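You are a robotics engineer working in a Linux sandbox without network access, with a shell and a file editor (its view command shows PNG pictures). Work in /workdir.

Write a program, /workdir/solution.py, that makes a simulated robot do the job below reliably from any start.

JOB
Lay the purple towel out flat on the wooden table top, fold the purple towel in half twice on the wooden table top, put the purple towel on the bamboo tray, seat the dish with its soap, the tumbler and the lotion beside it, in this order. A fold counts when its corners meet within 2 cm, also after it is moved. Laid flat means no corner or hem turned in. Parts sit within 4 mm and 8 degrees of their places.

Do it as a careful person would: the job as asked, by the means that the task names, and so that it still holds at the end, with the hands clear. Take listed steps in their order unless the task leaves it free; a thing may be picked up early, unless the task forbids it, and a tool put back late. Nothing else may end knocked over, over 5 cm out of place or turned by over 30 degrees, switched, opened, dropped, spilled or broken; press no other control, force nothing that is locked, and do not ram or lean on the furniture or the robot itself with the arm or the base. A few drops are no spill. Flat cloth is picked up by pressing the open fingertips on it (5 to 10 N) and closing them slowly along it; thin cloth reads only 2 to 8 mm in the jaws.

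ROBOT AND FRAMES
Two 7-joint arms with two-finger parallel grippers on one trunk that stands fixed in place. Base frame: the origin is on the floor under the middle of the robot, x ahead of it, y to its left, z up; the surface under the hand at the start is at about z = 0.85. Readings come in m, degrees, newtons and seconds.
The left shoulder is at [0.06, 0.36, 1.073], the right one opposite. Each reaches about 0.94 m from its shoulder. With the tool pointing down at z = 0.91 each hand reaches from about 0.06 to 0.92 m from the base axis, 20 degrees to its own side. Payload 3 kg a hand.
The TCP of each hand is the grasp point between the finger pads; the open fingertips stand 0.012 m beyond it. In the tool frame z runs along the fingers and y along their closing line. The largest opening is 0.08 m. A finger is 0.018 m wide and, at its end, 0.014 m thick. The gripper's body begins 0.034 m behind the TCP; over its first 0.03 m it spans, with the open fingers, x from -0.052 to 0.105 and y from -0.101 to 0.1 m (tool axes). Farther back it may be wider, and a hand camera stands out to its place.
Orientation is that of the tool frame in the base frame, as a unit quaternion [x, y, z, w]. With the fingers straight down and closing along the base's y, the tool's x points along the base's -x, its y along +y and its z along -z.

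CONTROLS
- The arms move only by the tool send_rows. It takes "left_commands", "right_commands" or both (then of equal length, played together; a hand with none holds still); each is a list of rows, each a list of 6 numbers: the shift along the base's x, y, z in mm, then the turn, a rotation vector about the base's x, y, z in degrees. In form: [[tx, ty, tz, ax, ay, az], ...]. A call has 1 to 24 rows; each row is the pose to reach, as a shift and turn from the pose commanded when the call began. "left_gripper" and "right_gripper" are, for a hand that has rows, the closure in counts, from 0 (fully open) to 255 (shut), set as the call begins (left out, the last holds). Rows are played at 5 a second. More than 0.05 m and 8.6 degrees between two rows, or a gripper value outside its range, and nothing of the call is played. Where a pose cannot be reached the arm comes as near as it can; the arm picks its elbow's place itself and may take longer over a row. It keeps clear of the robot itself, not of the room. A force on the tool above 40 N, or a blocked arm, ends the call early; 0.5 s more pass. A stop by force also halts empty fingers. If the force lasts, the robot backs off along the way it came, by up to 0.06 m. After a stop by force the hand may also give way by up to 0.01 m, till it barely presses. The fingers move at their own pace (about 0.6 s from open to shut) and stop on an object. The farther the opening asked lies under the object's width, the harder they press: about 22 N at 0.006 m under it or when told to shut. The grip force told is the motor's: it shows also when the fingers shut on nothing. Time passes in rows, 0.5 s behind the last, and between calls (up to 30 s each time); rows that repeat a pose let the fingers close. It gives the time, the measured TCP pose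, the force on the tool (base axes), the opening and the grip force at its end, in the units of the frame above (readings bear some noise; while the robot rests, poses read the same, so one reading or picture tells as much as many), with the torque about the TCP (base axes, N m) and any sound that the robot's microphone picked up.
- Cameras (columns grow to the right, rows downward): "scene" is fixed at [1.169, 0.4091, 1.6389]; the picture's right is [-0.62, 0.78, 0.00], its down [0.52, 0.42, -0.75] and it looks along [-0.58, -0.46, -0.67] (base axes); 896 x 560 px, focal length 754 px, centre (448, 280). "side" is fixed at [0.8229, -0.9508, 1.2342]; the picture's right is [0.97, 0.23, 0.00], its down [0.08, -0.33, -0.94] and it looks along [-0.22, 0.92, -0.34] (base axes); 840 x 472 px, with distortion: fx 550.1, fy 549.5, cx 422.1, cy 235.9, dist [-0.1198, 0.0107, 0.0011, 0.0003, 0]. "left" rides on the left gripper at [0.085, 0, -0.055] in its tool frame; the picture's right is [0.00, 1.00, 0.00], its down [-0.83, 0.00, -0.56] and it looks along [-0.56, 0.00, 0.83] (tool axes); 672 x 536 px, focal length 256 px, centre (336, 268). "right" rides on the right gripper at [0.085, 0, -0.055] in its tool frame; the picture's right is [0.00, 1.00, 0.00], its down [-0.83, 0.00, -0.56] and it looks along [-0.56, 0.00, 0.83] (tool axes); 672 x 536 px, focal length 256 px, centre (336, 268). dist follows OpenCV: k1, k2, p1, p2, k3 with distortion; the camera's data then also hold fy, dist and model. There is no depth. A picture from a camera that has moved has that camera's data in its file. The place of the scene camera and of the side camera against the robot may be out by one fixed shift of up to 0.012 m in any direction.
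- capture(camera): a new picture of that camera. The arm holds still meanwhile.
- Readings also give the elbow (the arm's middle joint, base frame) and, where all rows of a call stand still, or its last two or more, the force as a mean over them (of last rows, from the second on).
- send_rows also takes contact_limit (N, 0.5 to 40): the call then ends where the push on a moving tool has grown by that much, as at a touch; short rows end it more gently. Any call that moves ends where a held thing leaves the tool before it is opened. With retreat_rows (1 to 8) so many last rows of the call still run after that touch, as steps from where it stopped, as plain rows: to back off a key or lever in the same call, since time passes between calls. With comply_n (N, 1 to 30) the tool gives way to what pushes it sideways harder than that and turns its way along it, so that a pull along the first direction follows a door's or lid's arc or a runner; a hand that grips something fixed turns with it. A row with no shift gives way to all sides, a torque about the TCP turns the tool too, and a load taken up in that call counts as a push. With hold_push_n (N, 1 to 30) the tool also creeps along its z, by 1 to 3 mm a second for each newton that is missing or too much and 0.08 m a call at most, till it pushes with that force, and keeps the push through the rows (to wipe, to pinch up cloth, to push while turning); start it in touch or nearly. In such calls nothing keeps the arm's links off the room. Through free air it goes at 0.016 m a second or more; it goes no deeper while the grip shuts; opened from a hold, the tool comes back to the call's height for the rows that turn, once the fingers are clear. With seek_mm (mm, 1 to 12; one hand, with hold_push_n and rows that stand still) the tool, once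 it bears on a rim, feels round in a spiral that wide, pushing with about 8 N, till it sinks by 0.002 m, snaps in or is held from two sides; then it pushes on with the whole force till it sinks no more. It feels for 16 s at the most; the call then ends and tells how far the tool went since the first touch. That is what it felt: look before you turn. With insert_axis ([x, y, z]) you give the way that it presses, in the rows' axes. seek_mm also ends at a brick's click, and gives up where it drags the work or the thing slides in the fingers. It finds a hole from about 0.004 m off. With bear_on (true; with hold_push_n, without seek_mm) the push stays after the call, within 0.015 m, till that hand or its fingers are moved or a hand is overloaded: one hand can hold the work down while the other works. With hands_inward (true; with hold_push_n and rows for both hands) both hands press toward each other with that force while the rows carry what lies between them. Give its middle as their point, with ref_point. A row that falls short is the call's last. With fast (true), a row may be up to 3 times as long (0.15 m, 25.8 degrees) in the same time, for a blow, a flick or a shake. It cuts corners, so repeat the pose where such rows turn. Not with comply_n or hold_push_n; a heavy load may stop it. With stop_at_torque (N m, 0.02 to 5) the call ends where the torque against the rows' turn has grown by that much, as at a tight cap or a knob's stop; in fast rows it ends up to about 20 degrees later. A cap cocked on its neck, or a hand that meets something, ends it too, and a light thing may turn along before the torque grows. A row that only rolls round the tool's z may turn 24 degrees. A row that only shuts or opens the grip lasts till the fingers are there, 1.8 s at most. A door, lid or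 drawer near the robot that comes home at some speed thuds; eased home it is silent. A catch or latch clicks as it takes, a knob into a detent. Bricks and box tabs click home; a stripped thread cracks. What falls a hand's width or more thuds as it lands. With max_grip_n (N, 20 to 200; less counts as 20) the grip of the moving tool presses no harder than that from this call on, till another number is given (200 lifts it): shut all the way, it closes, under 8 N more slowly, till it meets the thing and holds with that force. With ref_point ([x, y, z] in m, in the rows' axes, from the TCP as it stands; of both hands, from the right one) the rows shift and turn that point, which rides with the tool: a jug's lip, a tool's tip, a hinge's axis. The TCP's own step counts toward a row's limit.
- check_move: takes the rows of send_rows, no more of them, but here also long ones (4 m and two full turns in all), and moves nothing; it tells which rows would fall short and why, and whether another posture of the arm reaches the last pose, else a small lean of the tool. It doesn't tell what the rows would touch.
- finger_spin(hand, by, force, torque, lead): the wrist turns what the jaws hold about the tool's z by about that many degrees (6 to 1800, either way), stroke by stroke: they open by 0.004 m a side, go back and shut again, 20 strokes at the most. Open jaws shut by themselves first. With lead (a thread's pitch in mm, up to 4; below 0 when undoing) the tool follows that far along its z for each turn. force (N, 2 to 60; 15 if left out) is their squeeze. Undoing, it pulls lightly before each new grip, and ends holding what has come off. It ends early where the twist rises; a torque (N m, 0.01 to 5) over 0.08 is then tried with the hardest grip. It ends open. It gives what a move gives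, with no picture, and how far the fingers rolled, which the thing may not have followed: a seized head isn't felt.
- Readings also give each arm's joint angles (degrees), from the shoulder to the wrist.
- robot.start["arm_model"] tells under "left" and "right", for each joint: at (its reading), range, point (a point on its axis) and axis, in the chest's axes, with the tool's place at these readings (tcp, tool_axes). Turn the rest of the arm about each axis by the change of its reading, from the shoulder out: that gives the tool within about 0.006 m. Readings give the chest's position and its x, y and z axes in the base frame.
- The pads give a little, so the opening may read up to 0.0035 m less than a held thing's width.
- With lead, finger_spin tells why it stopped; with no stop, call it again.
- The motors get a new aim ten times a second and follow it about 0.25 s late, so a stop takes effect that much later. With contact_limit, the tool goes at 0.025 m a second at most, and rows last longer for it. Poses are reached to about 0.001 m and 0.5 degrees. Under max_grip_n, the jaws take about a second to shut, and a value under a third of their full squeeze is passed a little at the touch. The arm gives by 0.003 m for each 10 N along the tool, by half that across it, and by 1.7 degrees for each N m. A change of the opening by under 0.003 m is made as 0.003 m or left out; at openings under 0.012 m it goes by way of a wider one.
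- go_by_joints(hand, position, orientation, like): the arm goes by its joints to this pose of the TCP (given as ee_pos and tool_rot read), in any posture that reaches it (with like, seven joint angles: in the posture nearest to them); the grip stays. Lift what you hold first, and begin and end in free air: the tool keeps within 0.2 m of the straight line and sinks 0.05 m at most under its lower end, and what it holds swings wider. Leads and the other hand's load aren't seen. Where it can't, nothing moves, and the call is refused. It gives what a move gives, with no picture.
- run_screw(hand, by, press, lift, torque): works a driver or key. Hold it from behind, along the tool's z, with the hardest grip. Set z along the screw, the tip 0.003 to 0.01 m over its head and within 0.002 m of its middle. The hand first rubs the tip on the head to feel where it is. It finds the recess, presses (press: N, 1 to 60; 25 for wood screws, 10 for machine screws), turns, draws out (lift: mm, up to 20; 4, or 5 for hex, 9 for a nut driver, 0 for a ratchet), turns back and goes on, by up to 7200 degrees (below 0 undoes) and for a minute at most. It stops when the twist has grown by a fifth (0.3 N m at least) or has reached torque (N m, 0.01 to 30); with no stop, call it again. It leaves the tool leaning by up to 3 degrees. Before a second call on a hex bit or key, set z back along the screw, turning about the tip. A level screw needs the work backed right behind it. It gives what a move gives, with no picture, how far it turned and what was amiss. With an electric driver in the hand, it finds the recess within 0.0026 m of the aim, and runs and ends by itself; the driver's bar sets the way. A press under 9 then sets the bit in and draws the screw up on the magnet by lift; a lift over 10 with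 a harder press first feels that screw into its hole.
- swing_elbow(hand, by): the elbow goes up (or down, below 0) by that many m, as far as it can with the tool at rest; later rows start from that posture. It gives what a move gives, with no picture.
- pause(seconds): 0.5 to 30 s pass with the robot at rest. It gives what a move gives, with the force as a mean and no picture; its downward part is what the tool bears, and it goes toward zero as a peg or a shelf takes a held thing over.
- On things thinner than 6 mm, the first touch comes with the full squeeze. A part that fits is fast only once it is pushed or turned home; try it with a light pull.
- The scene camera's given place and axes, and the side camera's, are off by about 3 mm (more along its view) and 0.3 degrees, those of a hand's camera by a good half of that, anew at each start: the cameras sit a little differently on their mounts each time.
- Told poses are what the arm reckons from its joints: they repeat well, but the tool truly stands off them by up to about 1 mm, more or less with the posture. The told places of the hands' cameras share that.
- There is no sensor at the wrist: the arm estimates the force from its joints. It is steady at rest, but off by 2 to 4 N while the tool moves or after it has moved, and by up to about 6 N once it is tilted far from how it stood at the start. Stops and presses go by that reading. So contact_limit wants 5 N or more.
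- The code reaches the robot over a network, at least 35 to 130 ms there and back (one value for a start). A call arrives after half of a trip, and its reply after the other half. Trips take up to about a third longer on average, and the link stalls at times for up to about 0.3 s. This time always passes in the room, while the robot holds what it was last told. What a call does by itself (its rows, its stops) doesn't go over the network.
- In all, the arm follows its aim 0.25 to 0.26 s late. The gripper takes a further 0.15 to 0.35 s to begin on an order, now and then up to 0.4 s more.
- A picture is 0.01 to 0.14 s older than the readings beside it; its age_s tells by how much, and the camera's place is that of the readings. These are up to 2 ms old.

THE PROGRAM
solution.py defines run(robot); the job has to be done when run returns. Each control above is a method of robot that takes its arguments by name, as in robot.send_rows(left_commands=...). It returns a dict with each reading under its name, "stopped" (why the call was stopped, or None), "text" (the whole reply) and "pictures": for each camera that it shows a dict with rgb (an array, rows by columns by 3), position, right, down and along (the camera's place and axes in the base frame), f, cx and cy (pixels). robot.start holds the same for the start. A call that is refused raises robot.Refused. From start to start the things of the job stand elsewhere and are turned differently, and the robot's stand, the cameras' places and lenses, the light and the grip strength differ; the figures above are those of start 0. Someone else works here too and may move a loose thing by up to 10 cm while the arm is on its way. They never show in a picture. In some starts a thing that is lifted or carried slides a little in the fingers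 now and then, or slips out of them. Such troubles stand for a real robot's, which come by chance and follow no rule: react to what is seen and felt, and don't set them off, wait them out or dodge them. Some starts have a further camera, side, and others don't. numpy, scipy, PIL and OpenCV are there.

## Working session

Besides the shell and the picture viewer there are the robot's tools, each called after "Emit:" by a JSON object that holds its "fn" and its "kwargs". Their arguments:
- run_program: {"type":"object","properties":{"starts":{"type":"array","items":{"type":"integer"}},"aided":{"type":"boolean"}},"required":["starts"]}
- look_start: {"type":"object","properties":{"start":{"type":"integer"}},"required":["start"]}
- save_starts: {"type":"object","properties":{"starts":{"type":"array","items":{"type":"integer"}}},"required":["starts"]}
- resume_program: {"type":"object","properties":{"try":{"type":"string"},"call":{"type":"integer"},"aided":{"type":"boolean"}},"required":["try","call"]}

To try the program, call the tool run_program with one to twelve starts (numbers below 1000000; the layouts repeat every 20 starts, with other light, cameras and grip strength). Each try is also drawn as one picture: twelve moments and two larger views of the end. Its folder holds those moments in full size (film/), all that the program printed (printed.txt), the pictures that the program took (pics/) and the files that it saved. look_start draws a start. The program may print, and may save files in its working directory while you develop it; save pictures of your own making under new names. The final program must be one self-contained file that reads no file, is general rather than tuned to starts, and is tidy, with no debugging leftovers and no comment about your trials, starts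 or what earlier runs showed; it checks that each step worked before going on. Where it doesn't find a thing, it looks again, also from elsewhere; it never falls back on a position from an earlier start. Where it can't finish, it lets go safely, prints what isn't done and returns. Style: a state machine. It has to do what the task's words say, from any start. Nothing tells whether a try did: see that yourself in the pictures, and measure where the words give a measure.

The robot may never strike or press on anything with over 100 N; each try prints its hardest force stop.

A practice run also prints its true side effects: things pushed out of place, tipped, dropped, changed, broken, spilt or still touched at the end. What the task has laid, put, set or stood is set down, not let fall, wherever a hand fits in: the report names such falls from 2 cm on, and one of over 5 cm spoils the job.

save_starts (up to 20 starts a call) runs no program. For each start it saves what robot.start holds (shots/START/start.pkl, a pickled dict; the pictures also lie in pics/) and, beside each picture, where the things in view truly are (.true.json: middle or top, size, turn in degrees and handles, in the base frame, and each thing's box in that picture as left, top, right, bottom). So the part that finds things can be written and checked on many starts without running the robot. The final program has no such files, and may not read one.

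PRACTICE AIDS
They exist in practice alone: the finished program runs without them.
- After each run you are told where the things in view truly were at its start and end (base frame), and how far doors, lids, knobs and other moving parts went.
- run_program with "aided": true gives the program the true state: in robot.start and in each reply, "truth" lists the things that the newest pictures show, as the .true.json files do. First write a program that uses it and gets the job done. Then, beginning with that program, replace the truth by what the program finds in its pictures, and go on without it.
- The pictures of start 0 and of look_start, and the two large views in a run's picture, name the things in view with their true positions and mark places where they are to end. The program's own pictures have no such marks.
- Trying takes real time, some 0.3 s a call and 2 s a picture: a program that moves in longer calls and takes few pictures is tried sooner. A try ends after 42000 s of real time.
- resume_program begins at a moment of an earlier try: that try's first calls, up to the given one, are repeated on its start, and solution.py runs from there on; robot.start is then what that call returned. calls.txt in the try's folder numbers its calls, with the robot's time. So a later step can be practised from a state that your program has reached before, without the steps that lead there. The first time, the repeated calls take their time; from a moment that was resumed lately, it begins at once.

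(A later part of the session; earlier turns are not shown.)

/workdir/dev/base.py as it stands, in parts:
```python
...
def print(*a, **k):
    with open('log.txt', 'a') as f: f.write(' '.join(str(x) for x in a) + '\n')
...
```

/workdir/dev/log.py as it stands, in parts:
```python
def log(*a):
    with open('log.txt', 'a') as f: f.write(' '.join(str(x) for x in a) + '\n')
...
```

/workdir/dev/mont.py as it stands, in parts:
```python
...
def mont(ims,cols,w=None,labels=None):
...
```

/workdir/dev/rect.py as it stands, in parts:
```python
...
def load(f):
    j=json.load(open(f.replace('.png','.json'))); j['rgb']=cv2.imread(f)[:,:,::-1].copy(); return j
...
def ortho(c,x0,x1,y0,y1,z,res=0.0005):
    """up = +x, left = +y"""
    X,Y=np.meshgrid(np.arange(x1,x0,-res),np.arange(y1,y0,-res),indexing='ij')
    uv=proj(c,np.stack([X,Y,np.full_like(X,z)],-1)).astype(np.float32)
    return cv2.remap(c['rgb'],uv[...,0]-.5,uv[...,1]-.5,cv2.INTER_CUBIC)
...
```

View /workdir/start0/pics/000_scene.png

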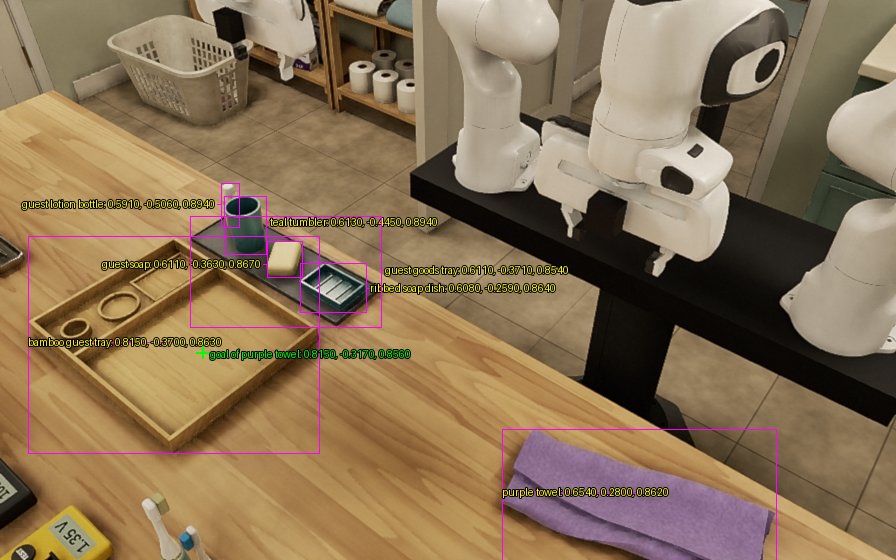

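```bash
cd /workdir; cat dev/mont.py; grep -c PIC runs/010_start0/log.txt; grep PIC runs/010_start0/log.txt | cut -c1-40 | awk '{printf "%s %s %s %s| ", $2,$3,$4,$5}'; echo; python - <<'E'
import json
for l in open('runs/010_start0/log.txt'):
    if l.startswith('PIC 5 '):
        j=json.loads(l[l.index('{'):]); 
        for t in j['truth']: print(t)
E
python dev/mont.py pics/m.png 3 560 runs/010_start0/pics/003_right.png runs/010_start0/pics/007_right.png runs/010_start0/pics/011_right.png runs/010_start13/pics/003_right.png runs/010_start13/pics/007_right.png runs/010_start13/pics/011_right.png
```

```text
import sys,cv2,numpy as np
def mont(ims,cols,w=None,labels=None):
    out=[]
    for k,im in enumerate(ims):
        if isinstance(im,str): im=cv2.imread(im)
        if im is None: im=np.zeros((100,100,3),np.uint8)
        if im.ndim==2: im=cv2.cvtColor(im,cv2.COLOR_GRAY2BGR)
        if w: im=cv2.resize(im,(w,int(im.shape[0]*w/im.shape[1])),interpolation=cv2.INTER_AREA if w<im.shape[1] else cv2.INTER_CUBIC)
        im=im.copy()
        if labels: 
            cv2.putText(im,str(labels[k]),(4,18),0,0.55,(0,0,0),3);cv2.putText(im,str(labels[k]),(4,18),0,0.55,(0,255,255),1)
        out.append(im)
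    H=max(i.shape[0] for i in out);W=max(i.shape[1] for i in out)
    rows=(len(out)+cols-1)//cols
    M=np.zeros((H*rows,W*cols,3),np.uint8)
    for k,im in enumerate(out):
        M[k//cols*H:k//cols*H+im.shape[0],k%cols*W:k%cols*W+im.shape[1]]=im
    return M
if __name__=='__main__':
    o,cols,w=sys.argv[1],int(sys.argv[2]),int(sys.argv[3])
    fs=sys.argv[4:]
    cv2.imwrite(o,mont(fs,cols,w,['/'.join(f.split('/')[-3::2]) for f in fs]))
37
1 V1 left open| 2 V1 right open| 3 V2 left open| 4 V2 right open| 5 V3 right open| 6 A ribbed soap| 7 B ribbed soap| 8 B2 ribbed soap| 9 C ribbed soap| 10 D ribbed soap| 11 D2 ribbed soap| 12 E ribbed soap| 13 V3 right open| 14 A guest soap| 15 B guest soap| 16 B2 guest soap| 17 C guest soap| 18 D guest soap| 19 D2 guest soap| 20 E guest soap| 21 V3 right open| 22 A teal tumbler| 23 B teal tumbler| 24 B2 teal tumbler| 25 C teal tumbler| 26 D teal tumbler| 27 D2 teal tumbler| 28 E teal tumbler| 29 V3 right open| 30 A guest lotion| 31 B guest lotion| 32 B2 guest lotion| 33 C guest lotion| 34 D guest lotion| 35 D2 guest lotion| 36 E guest lotion| 37 END right open| 
{'name': 'purple towel', 'centre': [0.654, 0.28, 0.862], 'corners': [[0.569, 0.41, 0.868], [0.644, 0.133, 0.858], [0.746, 0.156, 0.865], [0.672, 0.432, 0.865]], 'top_z': 0.884, 'own_corners': [[0.699, 0.144, 0.853], [0.707, 0.143, 0.871], [0.661, 0.422, 0.877], [0.587, 0.414, 0.853]], 'lies_open': 0.31}
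{'name': 'bamboo tray', 'top': [0.815, -0.317, 0.856], 'size': [0.21, 0.236], 'yaw': -90.0}
{'name': 'ribbed soap dish', 'centre': [0.608, -0.259, 0.864], 'size': [0.056, 0.084, 0.018], 'yaw': 1.0, 'tilt': 0, 'foot_top_z': [0.855, 0.873]}
{'name': 'guest soap', 'centre': [0.611, -0.363, 0.867], 'size': [0.044, 0.068, 0.024], 'yaw': -54.0, 'tilt': 0, 'foot_top_z': [0.855, 0.879]}
{'name': 'teal tumbler', 'centre': [0.613, -0.445, 0.894], 'size': [0.056, 0.056, 0.078], 'yaw': -89.0, 'tilt': 0, 'foot_top_z': [0.855, 0.933]}
{'name': 'guest lotion bottle', 'centre': [0.591, -0.506, 0.894], 'size': [0.03, 0.03, 0.078], 'yaw': -99.0, 'tilt': 0, 'foot_top_z': [0.855, 0.933]}
{'name': 'guest goods tray', 'centre': [0.611, -0.371, 0.854], 'size': [0.33, 0.1, 0.009], 'yaw': -89.0, 'tilt': 0, 'foot_top_z': [0.85, 0.859]}
{'name': 'bamboo guest tray', 'centre': [0.815, -0.37, 0.863], 'size': [0.33, 0.25, 0.026], 'yaw': -90.0, 'tilt': 0, 'foot_top_z': [0.85, 0.876]}
```

View /workdir/pics/m.png

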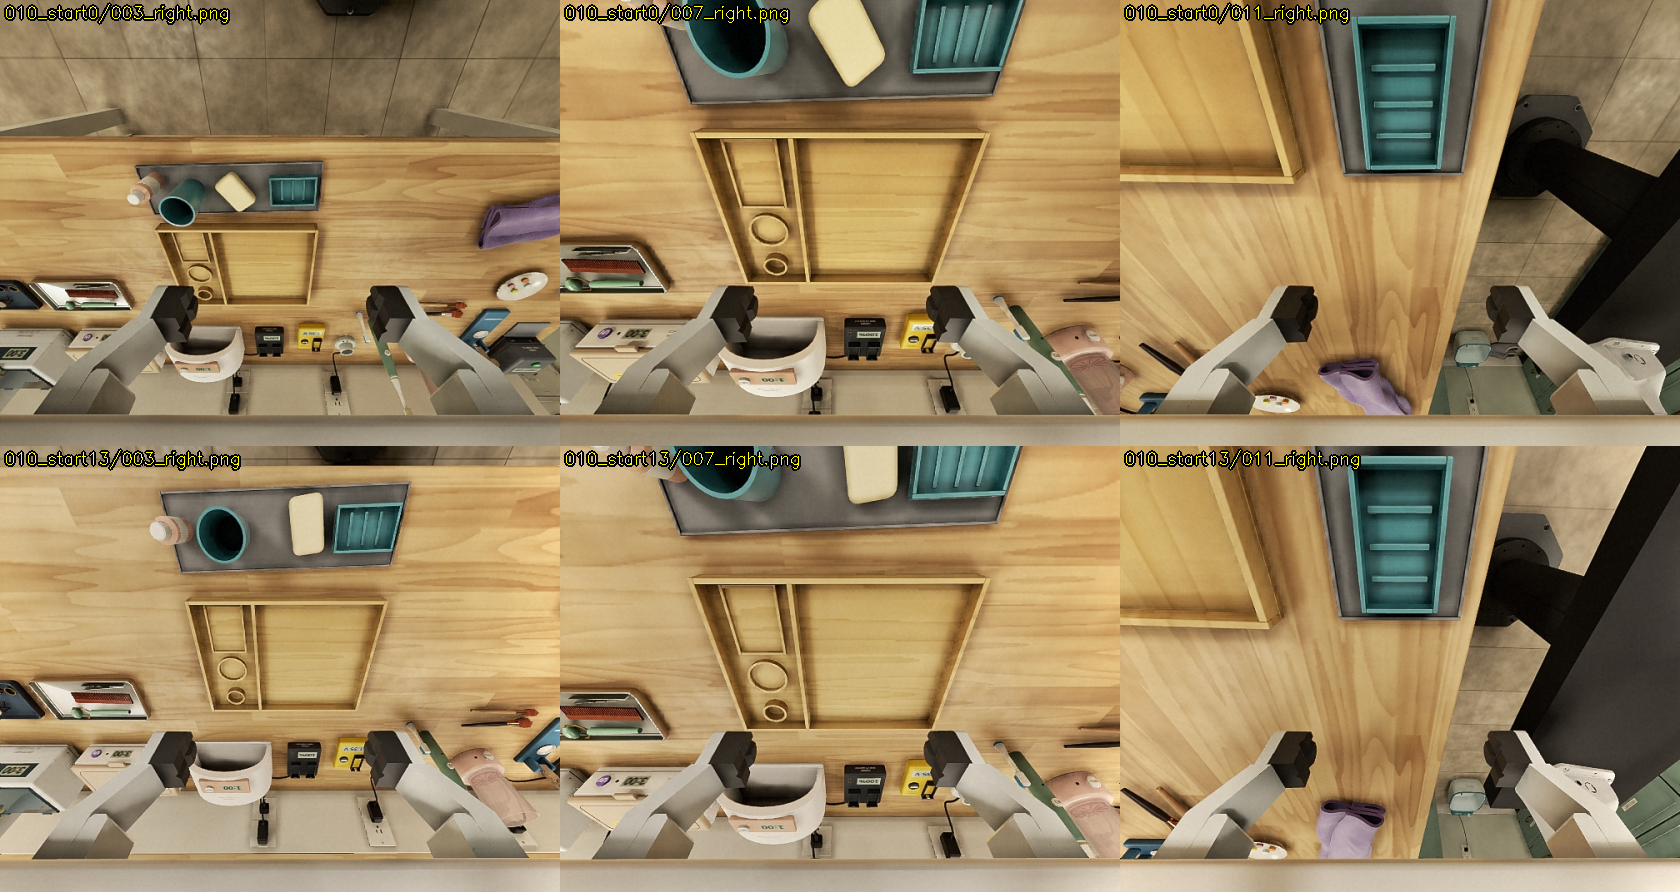

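```bash
cd /workdir; python - <<'E'
import json,glob,pickle,numpy as np
for s in sorted(int(d.split('/')[1]) for d in glob.glob('shots/*')):
    T={}
    for f in glob.glob(f'shots/{s}/pics/*.true.json'):
        j=json.load(open(f)); 
        for t in (j if isinstance(j,list) else j.get('things',[])): T[t['name']]=t
    st=pickle.load(open(f'shots/{s}/start.pkl','rb'))
    top=T['wooden table top']['top']; e=top[0]-.4; ty=top[1]
    def g(n):
        t=T.get(n); 
        return '%4d %4d %4d'%((t['centre'][0]-e)*1000,(t['centre'][1]-ty)*1000,t.get('yaw',0)) if t else '   -    -    -'
    print('%2d'%s,'%.3f %.2f z%.3f'%(e,ty,top[2]),'|'.join(g(n) for n in ['bamboo guest tray','guest goods tray','ribbed soap dish','guest soap','teal tumbler','guest lotion bottle','purple towel']), np.round(st['left_ee_pos'],2).tolist(), np.round(st['right_ee_pos'],2).tolist(), 's' if 'side' in st['pictures'] else '')
E
```

```text
 0 0.535 -0.30 z0.850  279  -70  -90|  75  -71  -89|  72   40    1|  75  -63  -54|  77 -145  -89|  55 -206  -99| 119  580    0 [0.56, 0.16, 1.13] [0.55, -0.41, 1.16] s
 1 0.435 -0.15 z0.850  280  -70  -90|  77  -88  -92|  81   23   -2|  78  -80  -57|  75 -162  -92|  73 -228  -92|  66  501    0 [0.57, 0.27, 1.15] [0.54, -0.25, 1.18] s
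 2 0.385 -0.30 z0.850  280  -70  -90|  77  -59  -89|  75   52    1|  77  -50  -54|  62 -141  179|  80 -199  -89| 122  528    0 [0.65, 0.11, 1.17] [0.48, -0.38, 1.14] s
 3 0.435 -0.20 z0.850  280  -70  -90|  80  -85  -92|  84   26   -2|  80  -78  -57|  77 -159  -92|  75 -225  -92| 130  530    0 [0.65, 0.2, 1.16] [0.51, -0.24, 1.11] s
 4 0.485 -0.15 z0.850  280  -70  -90|  65  -80  -93|  71   32   -3|  66  -72  -58|  62 -154  -93|  58 -220  -93| 128  499    0 [0.56, 0.29, 1.15] [0.52, -0.27, 1.19] s
 5 0.485 -0.10 z0.850  280  -70  -90|  70  -93  -86|  61   19    4|  69  -84  -51|  76 -167  -86|  80 -232  -86| 187  528    0 [0.57, 0.28, 1.13] [0.64, -0.2, 1.14] s
 6 0.385 -0.15 z0.850  280  -70  -90|  76  -69  -95|  84   43   -5|  77  -61  -60|  70 -143  -95|  65 -208  -95| 132  602    0 [0.55, 0.19, 1.12] [0.55, -0.19, 1.17] s
 7 0.435 -0.25 z0.850  280  -70  -90|  66  -94  -87|  59   16    3|  66  -87  -52|  71 -168  -87|  75 -234  -87| 149  571    0 [0.51, 0.17, 1.15] [0.59, -0.32, 1.16] s
 8 0.435 -0.15 z0.850  280  -70  -90|  80  -70  -90|  80   41    0|  80  -62  -55|  80 -144  -90| 108 -208  152| 166  587    0 [0.58, 0.24, 1.11] [0.6, -0.29, 1.16] s
 9 0.435 -0.15 z0.850  280  -70  -90|  70  -87  -91|  71   24   -1|  70  -79  -56|  69 -161  -91|  68 -227  -91| 161  577    0 [0.54, 0.18, 1.14] [0.62, -0.22, 1.17] s
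10 0.435 -0.20 z0.850  280  -70  -90|  70  -65  -93|  77   47   -3|  71  -56  -58|  66 -139  -93|  62 -205  -93| 131  569    0 [0.62, 0.27, 1.13] [0.52, -0.31, 1.19] s
11 0.385 -0.30 z0.850  280  -70  -90|  76  -68  -93|  82   42   -3|  76  -60  -58|  72 -142  -93|  68 -208  -93| 162  532    0 [0.58, 0.12, 1.1] [0.52, -0.37, 1.12] s
12 0.535 -0.10 z0.850  279  -70  -90|  74  -74  -93|  81   37   -3|  75  -67  -58|  70 -149  -93|  67 -215  -93| 148  544    0 [0.57, 0.33, 1.16] [0.55, -0.22, 1.17] s
13 0.385 -0.20 z0.850  280  -70  -90|  62  -74  -88|  57   38    2|  54  -42   98|  64 -147  -88|  59 -219 -165| 145  563    0 [0.67, 0.18, 1.13] [0.51, -0.3, 1.19] s
14 0.485 -0.25 z0.850  280  -70  -90|  64  -72  -88|  60   40    2|  64  -64  -53|  67 -146  -88|  69 -211  -88| 122  477    0 [0.51, 0.09, 1.15] [0.51, -0.32, 1.12] s
15 0.435 -0.15 z0.850  280  -70  -90|  79  -76  -91|  81   35   -1|  79  -68  -56|  78 -150  -91|  78 -216  -91| 133  504    0 [0.52, 0.2, 1.16] [0.49, -0.24, 1.13] s
16 0.485 -0.15 z0.850  280  -70  -90|  62  -90  -92|  67   21   -2|  63  -82  -57|  59 -164  -92|  57 -230  -92| 143  473    0 [0.54, 0.3, 1.17] [0.59, -0.24, 1.15] s
17 0.535 -0.25 z0.850  279  -70  -90|  80  -96  -92|  84   15   -2|  81  -89  -57|  78 -170  -92|  75 -237  -92| 170  492    0 [0.57, 0.19, 1.12] [0.61, -0.31, 1.17] s
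18 0.385 -0.10 z0.850  280  -70  -90|  67  -68  -94|  74   43   -4|  68  -60  -59|  62 -142  -94|  57 -208  -94| 163  570    0 [0.46, 0.29, 1.12] [0.56, -0.18, 1.13] s
19 0.435 -0.20 z0.850  280  -70  -90|  60  -93  -90|  59   18    0|  60  -85  -55|  60 -167  -90|  60 -234  -90| 189  550    0 [0.6, 0.22, 1.17] [0.48, -0.25, 1.1] s
25 0.485 -0.10 z0.850  280  -70  -90|  70  -93  -86|  61   19    4|  69  -84  -51|  75 -167  -86|  80 -233  -86| 187  528    0 [0.57, 0.32, 1.14] [0.53, -0.13, 1.14] s
31 0.385 -0.30 z0.850  280  -70  -90|  76  -68  -93|  82   42   -3|  76  -60  -58|  72 -142  -93|  68 -208  -93| 162  532    0 [0.52, 0.12, 1.17] [0.49, -0.31, 1.19] s
32 0.535 -0.10 z0.850  279  -70  -90|  75  -74  -93|  81   37   -3|  75  -67  -58|  71 -149  -93|  67 -215  -93| 148  544    0 [0.48, 0.26, 1.11] [0.56, -0.17, 1.15] s
45 0.485 -0.10 z0.850  280  -70  -90|  70  -93  -86|  61   19    4|  69  -84  -51|  75 -167  -86|  80 -233  -86| 187  528    0 [0.48, 0.2, 1.1] [0.5, -0.2, 1.19] s
51 0.385 -0.30 z0.850  280  -70  -90|  76  -68  -93|  82   43   -3|  77  -60  -58|  72 -142  -93|  68 -208  -93| 162  532    0 [0.64, 0.13, 1.16] [0.49, -0.38, 1.11] s
52 0.535 -0.10 z0.850  279  -70  -90|  75  -74  -93|  81   37   -3|  75  -67  -58|  71 -149  -93|  67 -215  -93| 148  544    0 [0.47, 0.25, 1.14] [0.53, -0.23, 1.19] s
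71 0.385 -0.30 z0.850  280  -70  -90|  76  -68  -93|  82   43   -3|  77  -60  -58|  72 -142  -93|  68 -208  -93| 162  532    0 [0.41, 0.03, 1.1] [0.55, -0.36, 1.11] s
91 0.385 -0.30 z0.850  280  -70  -90|  76  -68  -93|  82   42   -3|  76  -60  -58|  72 -142  -93|  68 -208  -93| 162  532    0 [0.51, 0.13, 1.17] [0.54, -0.45, 1.16] s
111 0.385 -0.30 z0.850  280  -70  -90|  76  -68  -93|  82   43   -3|  77  -60  -58|  72 -142  -93|  68 -208  -93| 162  532    0 [0.59, 0.04, 1.13] [0.51, -0.34, 1.14] s
131 0.385 -0.30 z0.850  280  -70  -90|  76  -68  -93|  82   42   -3|  76  -60  -58|  72 -142  -93|  68 -208  -93| 162  532    0 [0.59, 0.14, 1.16] [0.56, -0.38, 1.13] s
151 0.385 -0.30 z0.850  280  -70  -90|  76  -68  -93|  82   43   -3|  77  -60  -58|  72 -142  -93|  68 -208  -93| 162  532    0 [0.33, 0.03, 1.13] [0.5, -0.43, 1.09] s
171 0.385 -0.30 z0.850  280  -70  -90|  76  -68  -93|  82   43   -3|  77  -60  -58|  72 -142  -93|  68 -208  -93| 162  532    0 [0.33, 0.03, 1.14] [0.52, -0.33, 1.16] s
191 0.385 -0.30 z0.850  280  -70  -90|  76  -68  -93|  82   43   -3|  77  -60  -58|  72 -142  -93|  68 -208  -93| 162  532    0 [0.51, 0.09, 1.13] [0.41, -0.33, 1.09] s
211 0.385 -0.30 z0.850  280  -70  -90|  76  -68  -93|  82   43   -3|  77  -60  -58|  72 -142  -93|  68 -208  -93| 162  532    0 [0.5, 0.1, 1.12] [0.55, -0.39, 1.11] s
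231 0.385 -0.30 z0.850  280  -70  -90|  76  -68  -93|  82   42   -3|  76  -60  -58|  72 -142  -93|  68 -208  -93| 162  532    0 [0.59, 0.12, 1.17] [0.54, -0.37, 1.15] s
```

```bash
cd /workdir; python - <<'E'
import pickle
st=pickle.load(open('shots/0/start.pkl','rb'))
print(st.keys())
for k,p in st['pictures'].items(): print(k,{a:(b if a!='rgb' else b.shape) for a,b in p.items()})
E
python dev/mont.py pics/m.png 5 400 $(for s in 0 1 2 3 4 5 6 7 8 9 10 11 12 13 14 15 16 17 18 19; do echo shots/$s/pics/000_right.png; done)
```

```text
dict_keys(['stopped', 'text', 'time', 'left_ee_pos', 'left_tool_rot', 'left_wrist_force', 'left_torque', 'left_opening', 'left_grasp_force', 'left_joint angles', 'left_elbow', 'right_ee_pos', 'right_tool_rot', 'right_wrist_force', 'right_torque', 'right_opening', 'right_grasp_force', 'right_joint angles', 'right_elbow', 'chest position', 'chest axes', 'pictures', 'arm_model'])
scene {'position': array([1.169 , 0.4091, 1.6389]), 'right': array([-0.6228,  0.7823,  0.    ]), 'down': array([ 0.5214,  0.4151, -0.7456]), 'along': array([-0.5833, -0.4644, -0.6664]), 'f': 753.5, 'cx': 448.0, 'cy': 280.0, 'age_s': 0.072, 'rgb': (560, 896, 3)}
right {'position': array([ 0.4663, -0.4155,  1.2181]), 'right': array([-0.0018,  1.    , -0.002 ]), 'down': array([0.8281, 0.0026, 0.5605]), 'along': array([ 5.605e-01, -8.000e-04, -8.281e-01]), 'f': 256.3, 'cx': 336.0, 'cy': 268.0, 'age_s': 0.024, 'rgb': (536, 672, 3)}
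left {'position': array([0.4725, 0.1565, 1.1804]), 'right': array([-0.0044,  1.    , -0.0044]), 'down': array([0.8281, 0.0061, 0.5605]), 'along': array([ 0.5605, -0.0012, -0.8281]), 'f': 256.3, 'cx': 336.0, 'cy': 268.0, 'age_s': 0.028, 'rgb': (536, 672, 3)}
side {'position': array([ 0.8229, -0.9508,  1.2342]), 'right': array([0.9728, 0.2317, 0.    ]), 'down': array([ 0.078 , -0.3276, -0.9416]), 'along': array([-0.2181,  0.916 , -0.3368]), 'f': 550.1, 'cx': 422.1, 'cy': 235.9, 'fy': 549.5, 'dist': array([-0.1198,  0.0107,  0.0011,  0.0003,  0.    ]), 'model': 'radial', 'age_s': 0.121, 'rgb': (472, 840, 3)}
```

View /workdir/pics/m.png

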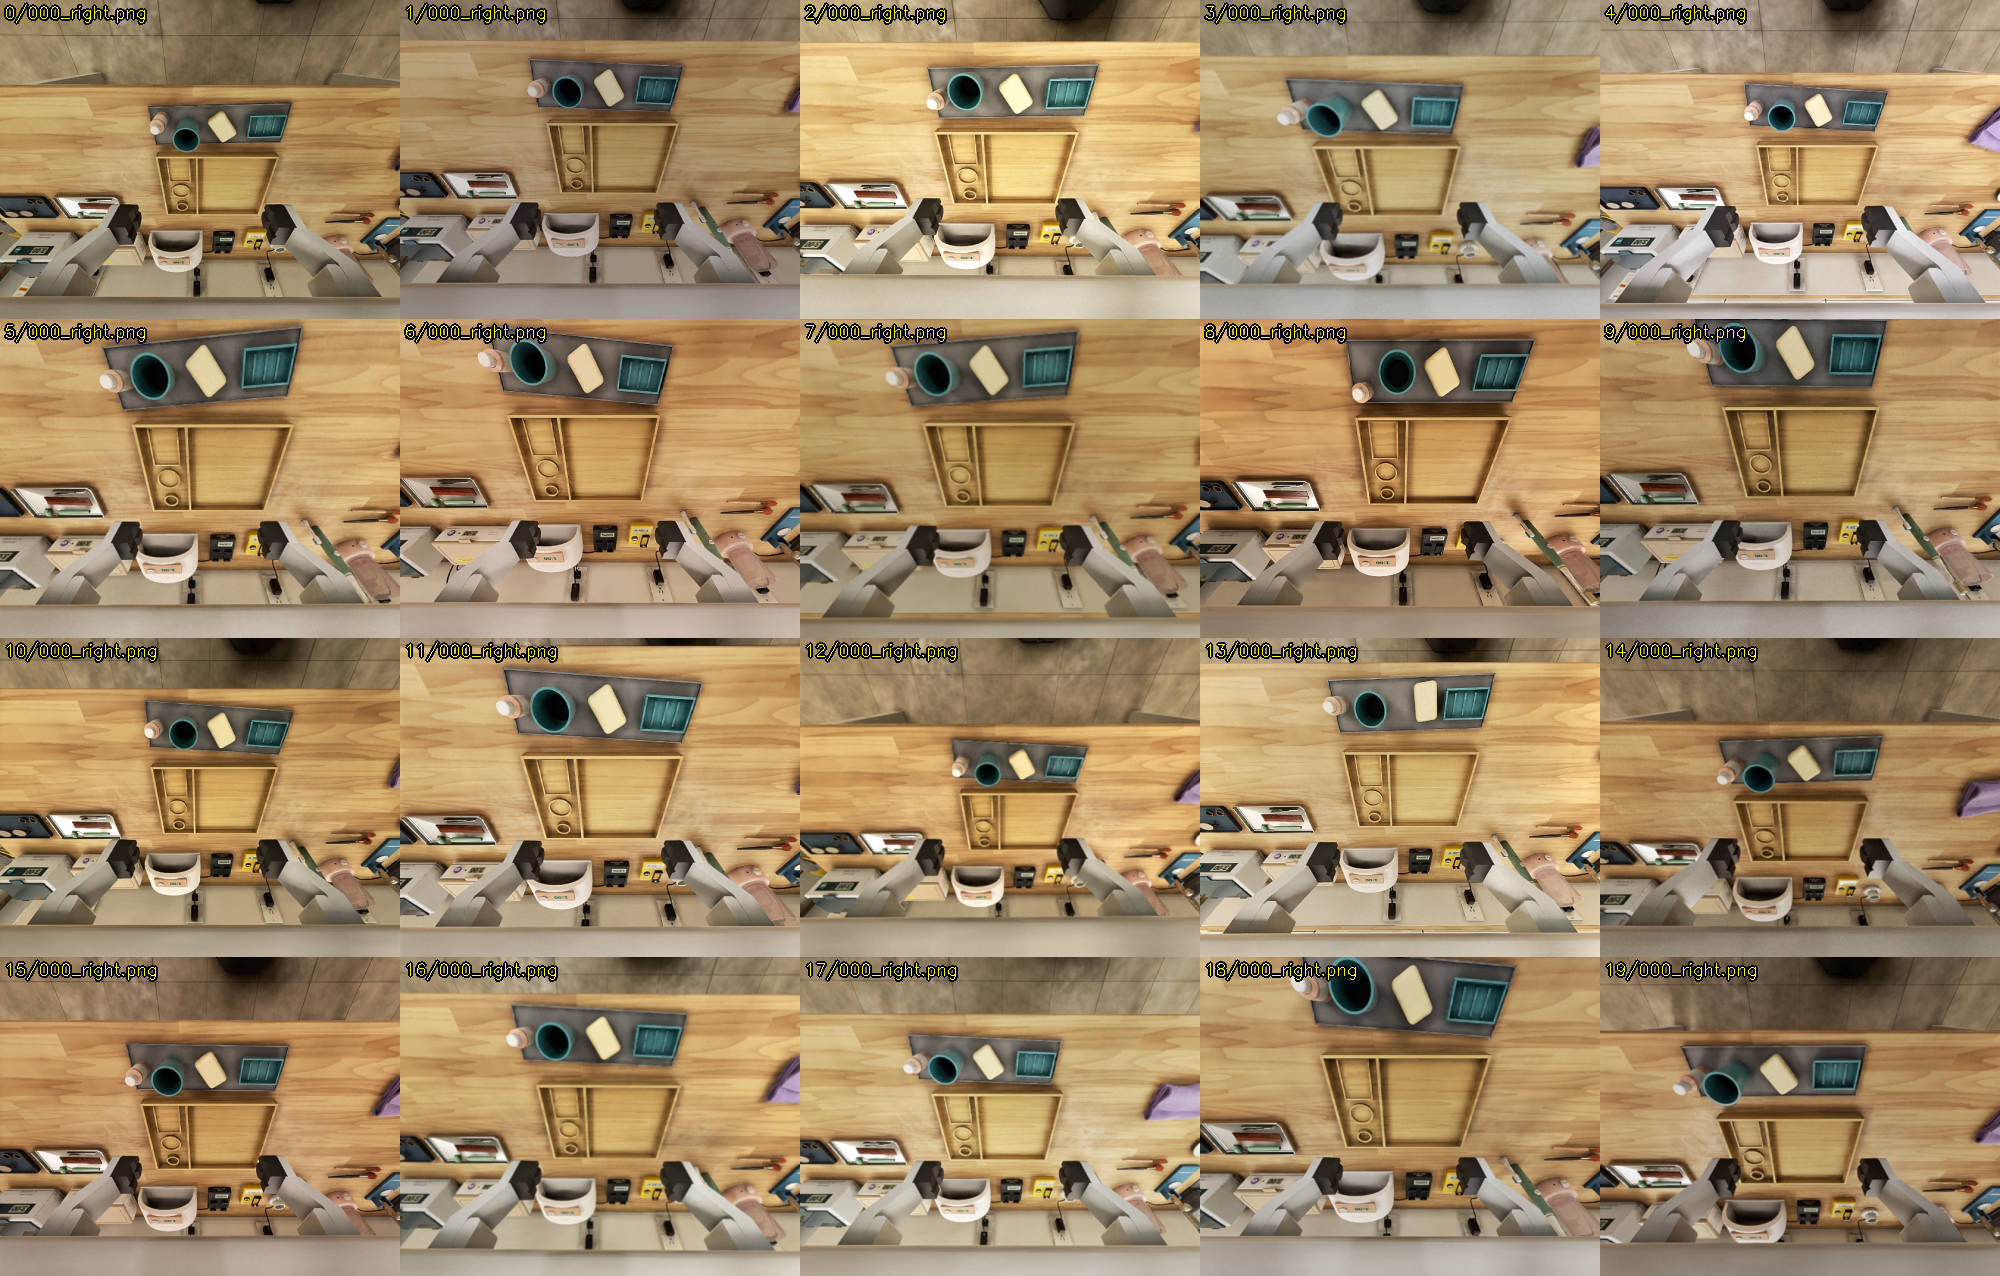

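```bash
cd /workdir; cat > dev/pics.py <<'E'
import json,glob,os,cv2,numpy as np
def pics(run):
    """list of (tag, cam, picture dict, info) for the PIC lines of a run folder"""
    files=[f for f in sorted(glob.glob(f'runs/{run}/pics/*.png')) if not os.path.basename(f).startswith('000_')]
    out=[]; k=0
    for l in open(f'runs/{run}/log.txt'):
        if not l.startswith('PIC '): continue
        head=l[:l.index('{')].split(); info=json.loads(l[l.index('{'):])
        if 'open' in head: info['open']=float(head[-1]); head=head[:-2]
        out.append(dict(tag=' '.join(head[2:-1]),cam=head[-1],file=files[k],info=info)); k+=1
    return out
def load(f):
    j=json.load(open(f.replace('.png','.json'))); j={k:(np.array(v) if isinstance(v,list) else v) for k,v in j.items()}; j['rgb']=cv2.imread(f)[:,:,::-1].copy(); return j
def tr(p,name):
    for t in p['info']['truth']:
        if t['name']==name: return t
def get(run,tag,cam=None,k=0):
    return [p for p in pics(run) if p['tag']==tag and cam in (None,p['cam'])][k]
E
python - <<'E'
import sys; sys.path.insert(0,'dev')
from pics import *; from mont import mont
r='010_start2'
tags=['D ribbed soap dish','D2 ribbed soap dish','D2 guest soap','D teal tumbler','D2 teal tumbler','E teal tumbler','A guest lotion bottle','D guest lotion bottle','D2 guest lotion bottle']
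cv2.imwrite('pics/m.png',mont([get(r,t)['file'] for t in tags],3,672,tags))
E
```

```text
(no output)
```

View /workdir/pics/m.png

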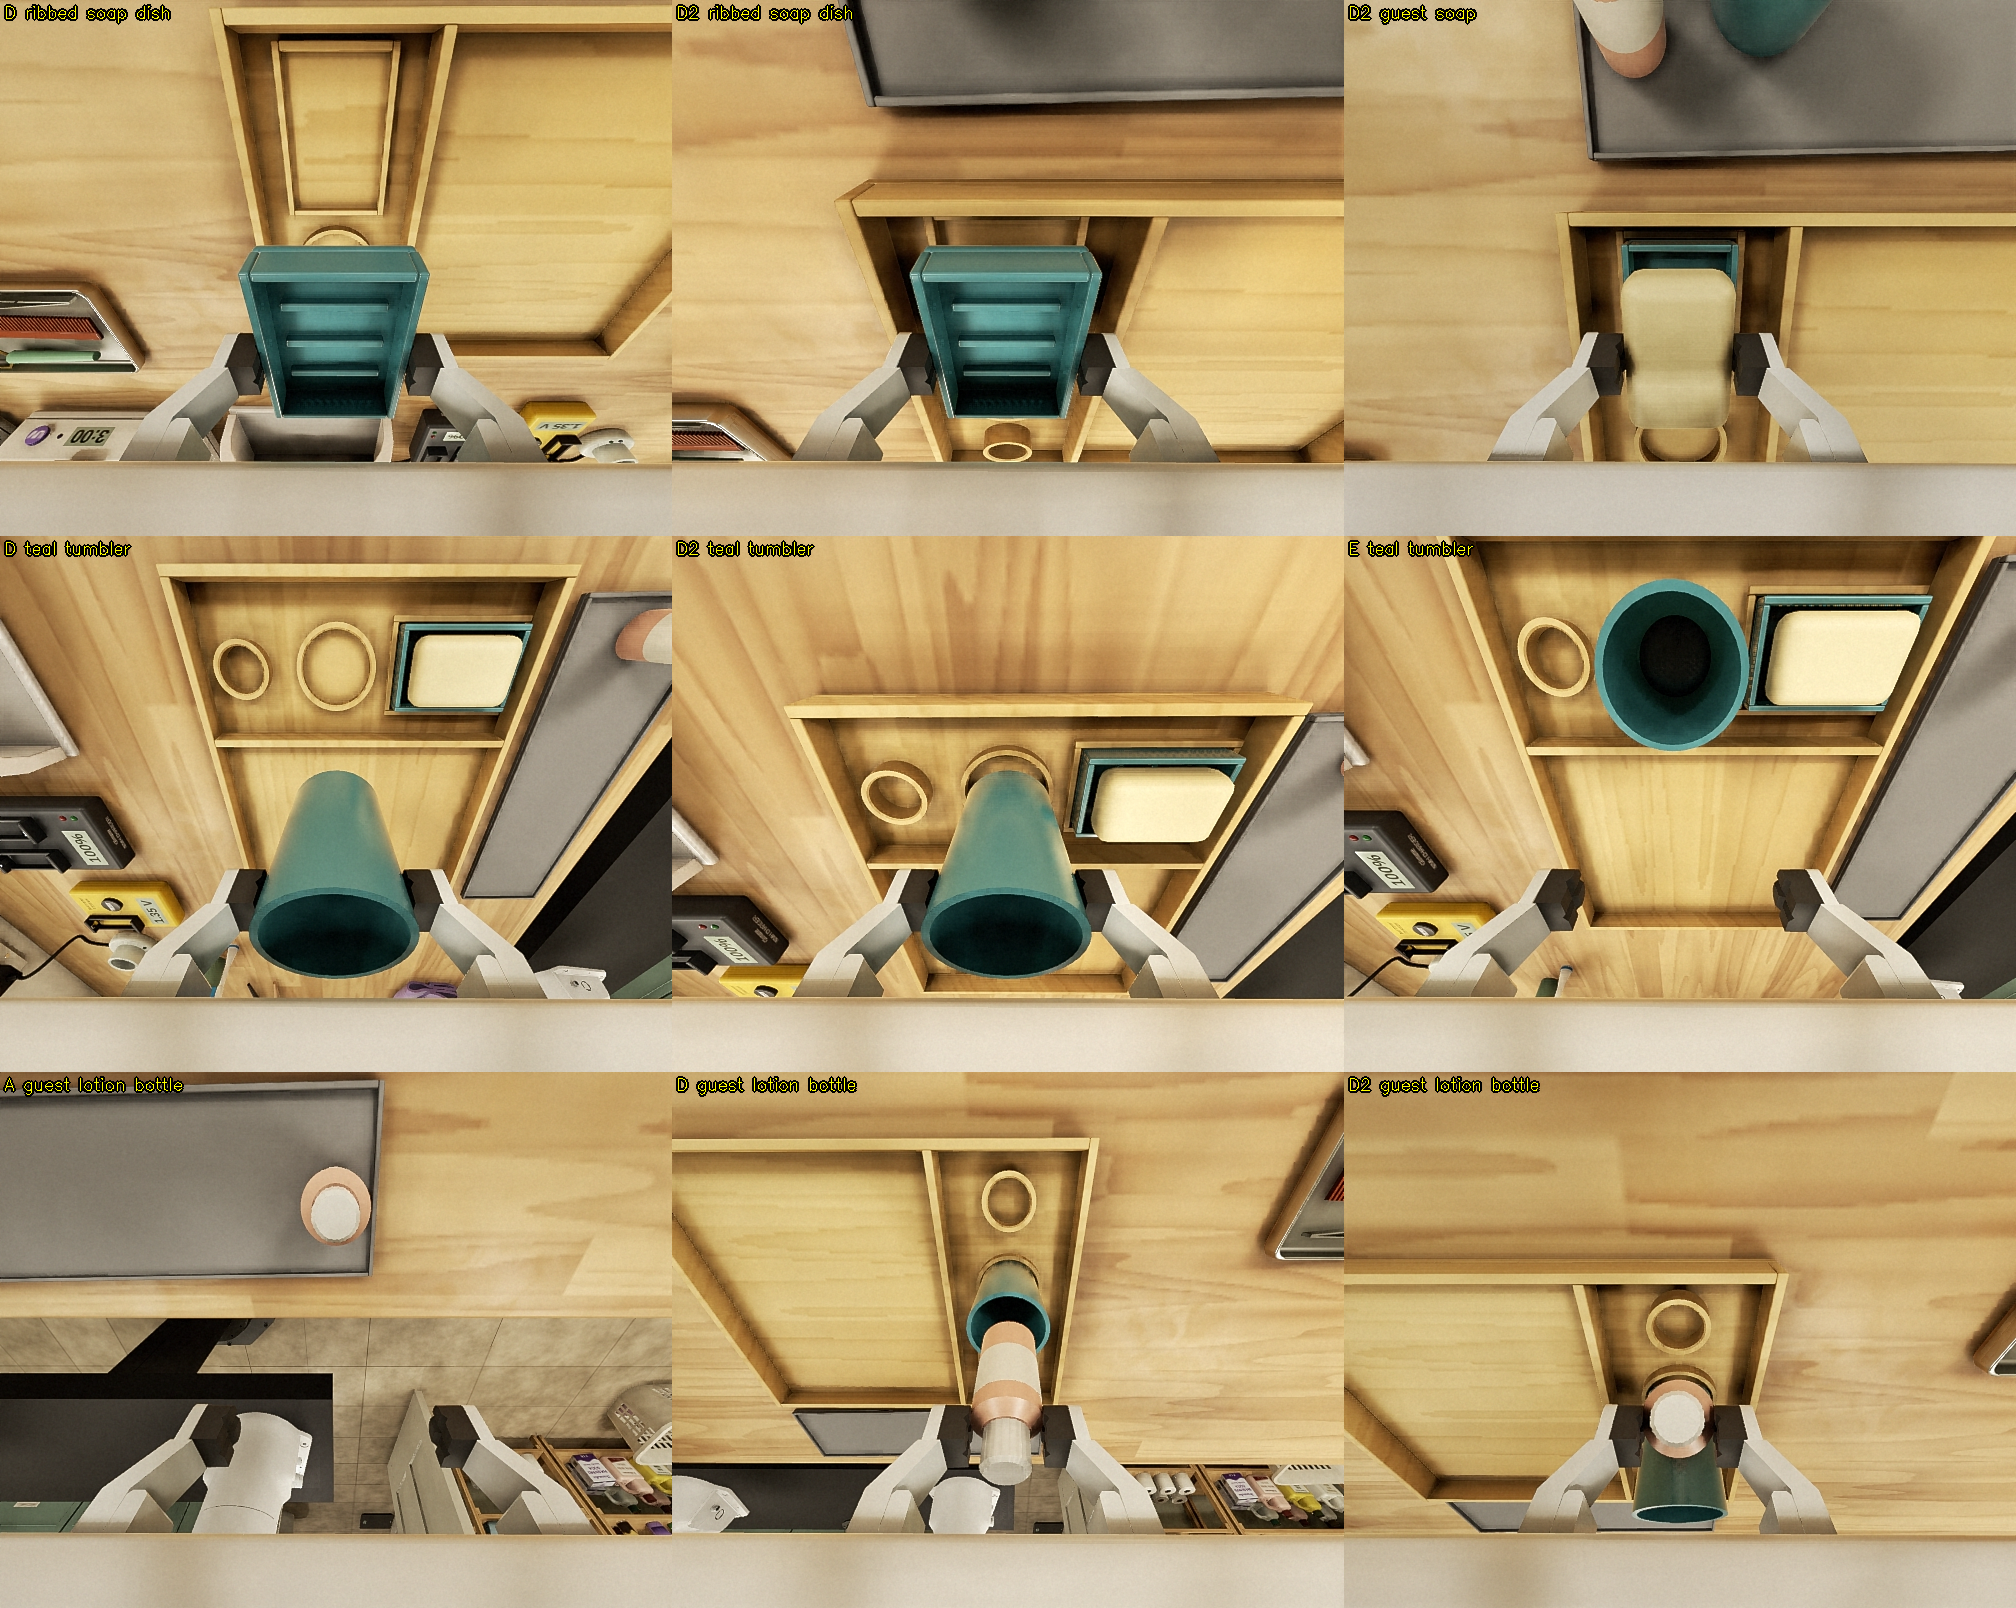

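```bash
cd /workdir; python - <<'E'
import sys; sys.path.insert(0,'dev')
from pics import *; from mont import mont; from rect import *
ims=[];lab=[]
for s in [0,2,3,5,7,9,12,13,14,16,17,18]:
    p=get(f'021_start{s}','V2','left'); c=load(p['file']); t=tr(p,'purple towel'); m=np.array(t['centre']); C=np.array(t['own_corners'])
    im=ortho(c,m[0]-.1,m[0]+.1,m[1]-.19,m[1]+.19,.872,0.0006)[:,:,::-1].copy()
    for k,q in enumerate(C):
        cam=c['position']; w=cam+(q-cam)*(.872-cam[2])/(q[2]-cam[2])
        cv2.circle(im,(int((m[1]+.19-w[1])/.0006),int((m[0]+.1-w[0])/.0006)),4,(0,255,0) if k in(1,2) else (0,0,255),1)
    ims.append(im); lab.append(f'{s} z {np.round((C[1:3,2]-.85)*1000)} top {t["top_z"]}')
cv2.imwrite('pics/m.png',mont(ims,3,None,lab))
E
```

```text
(no output)
```

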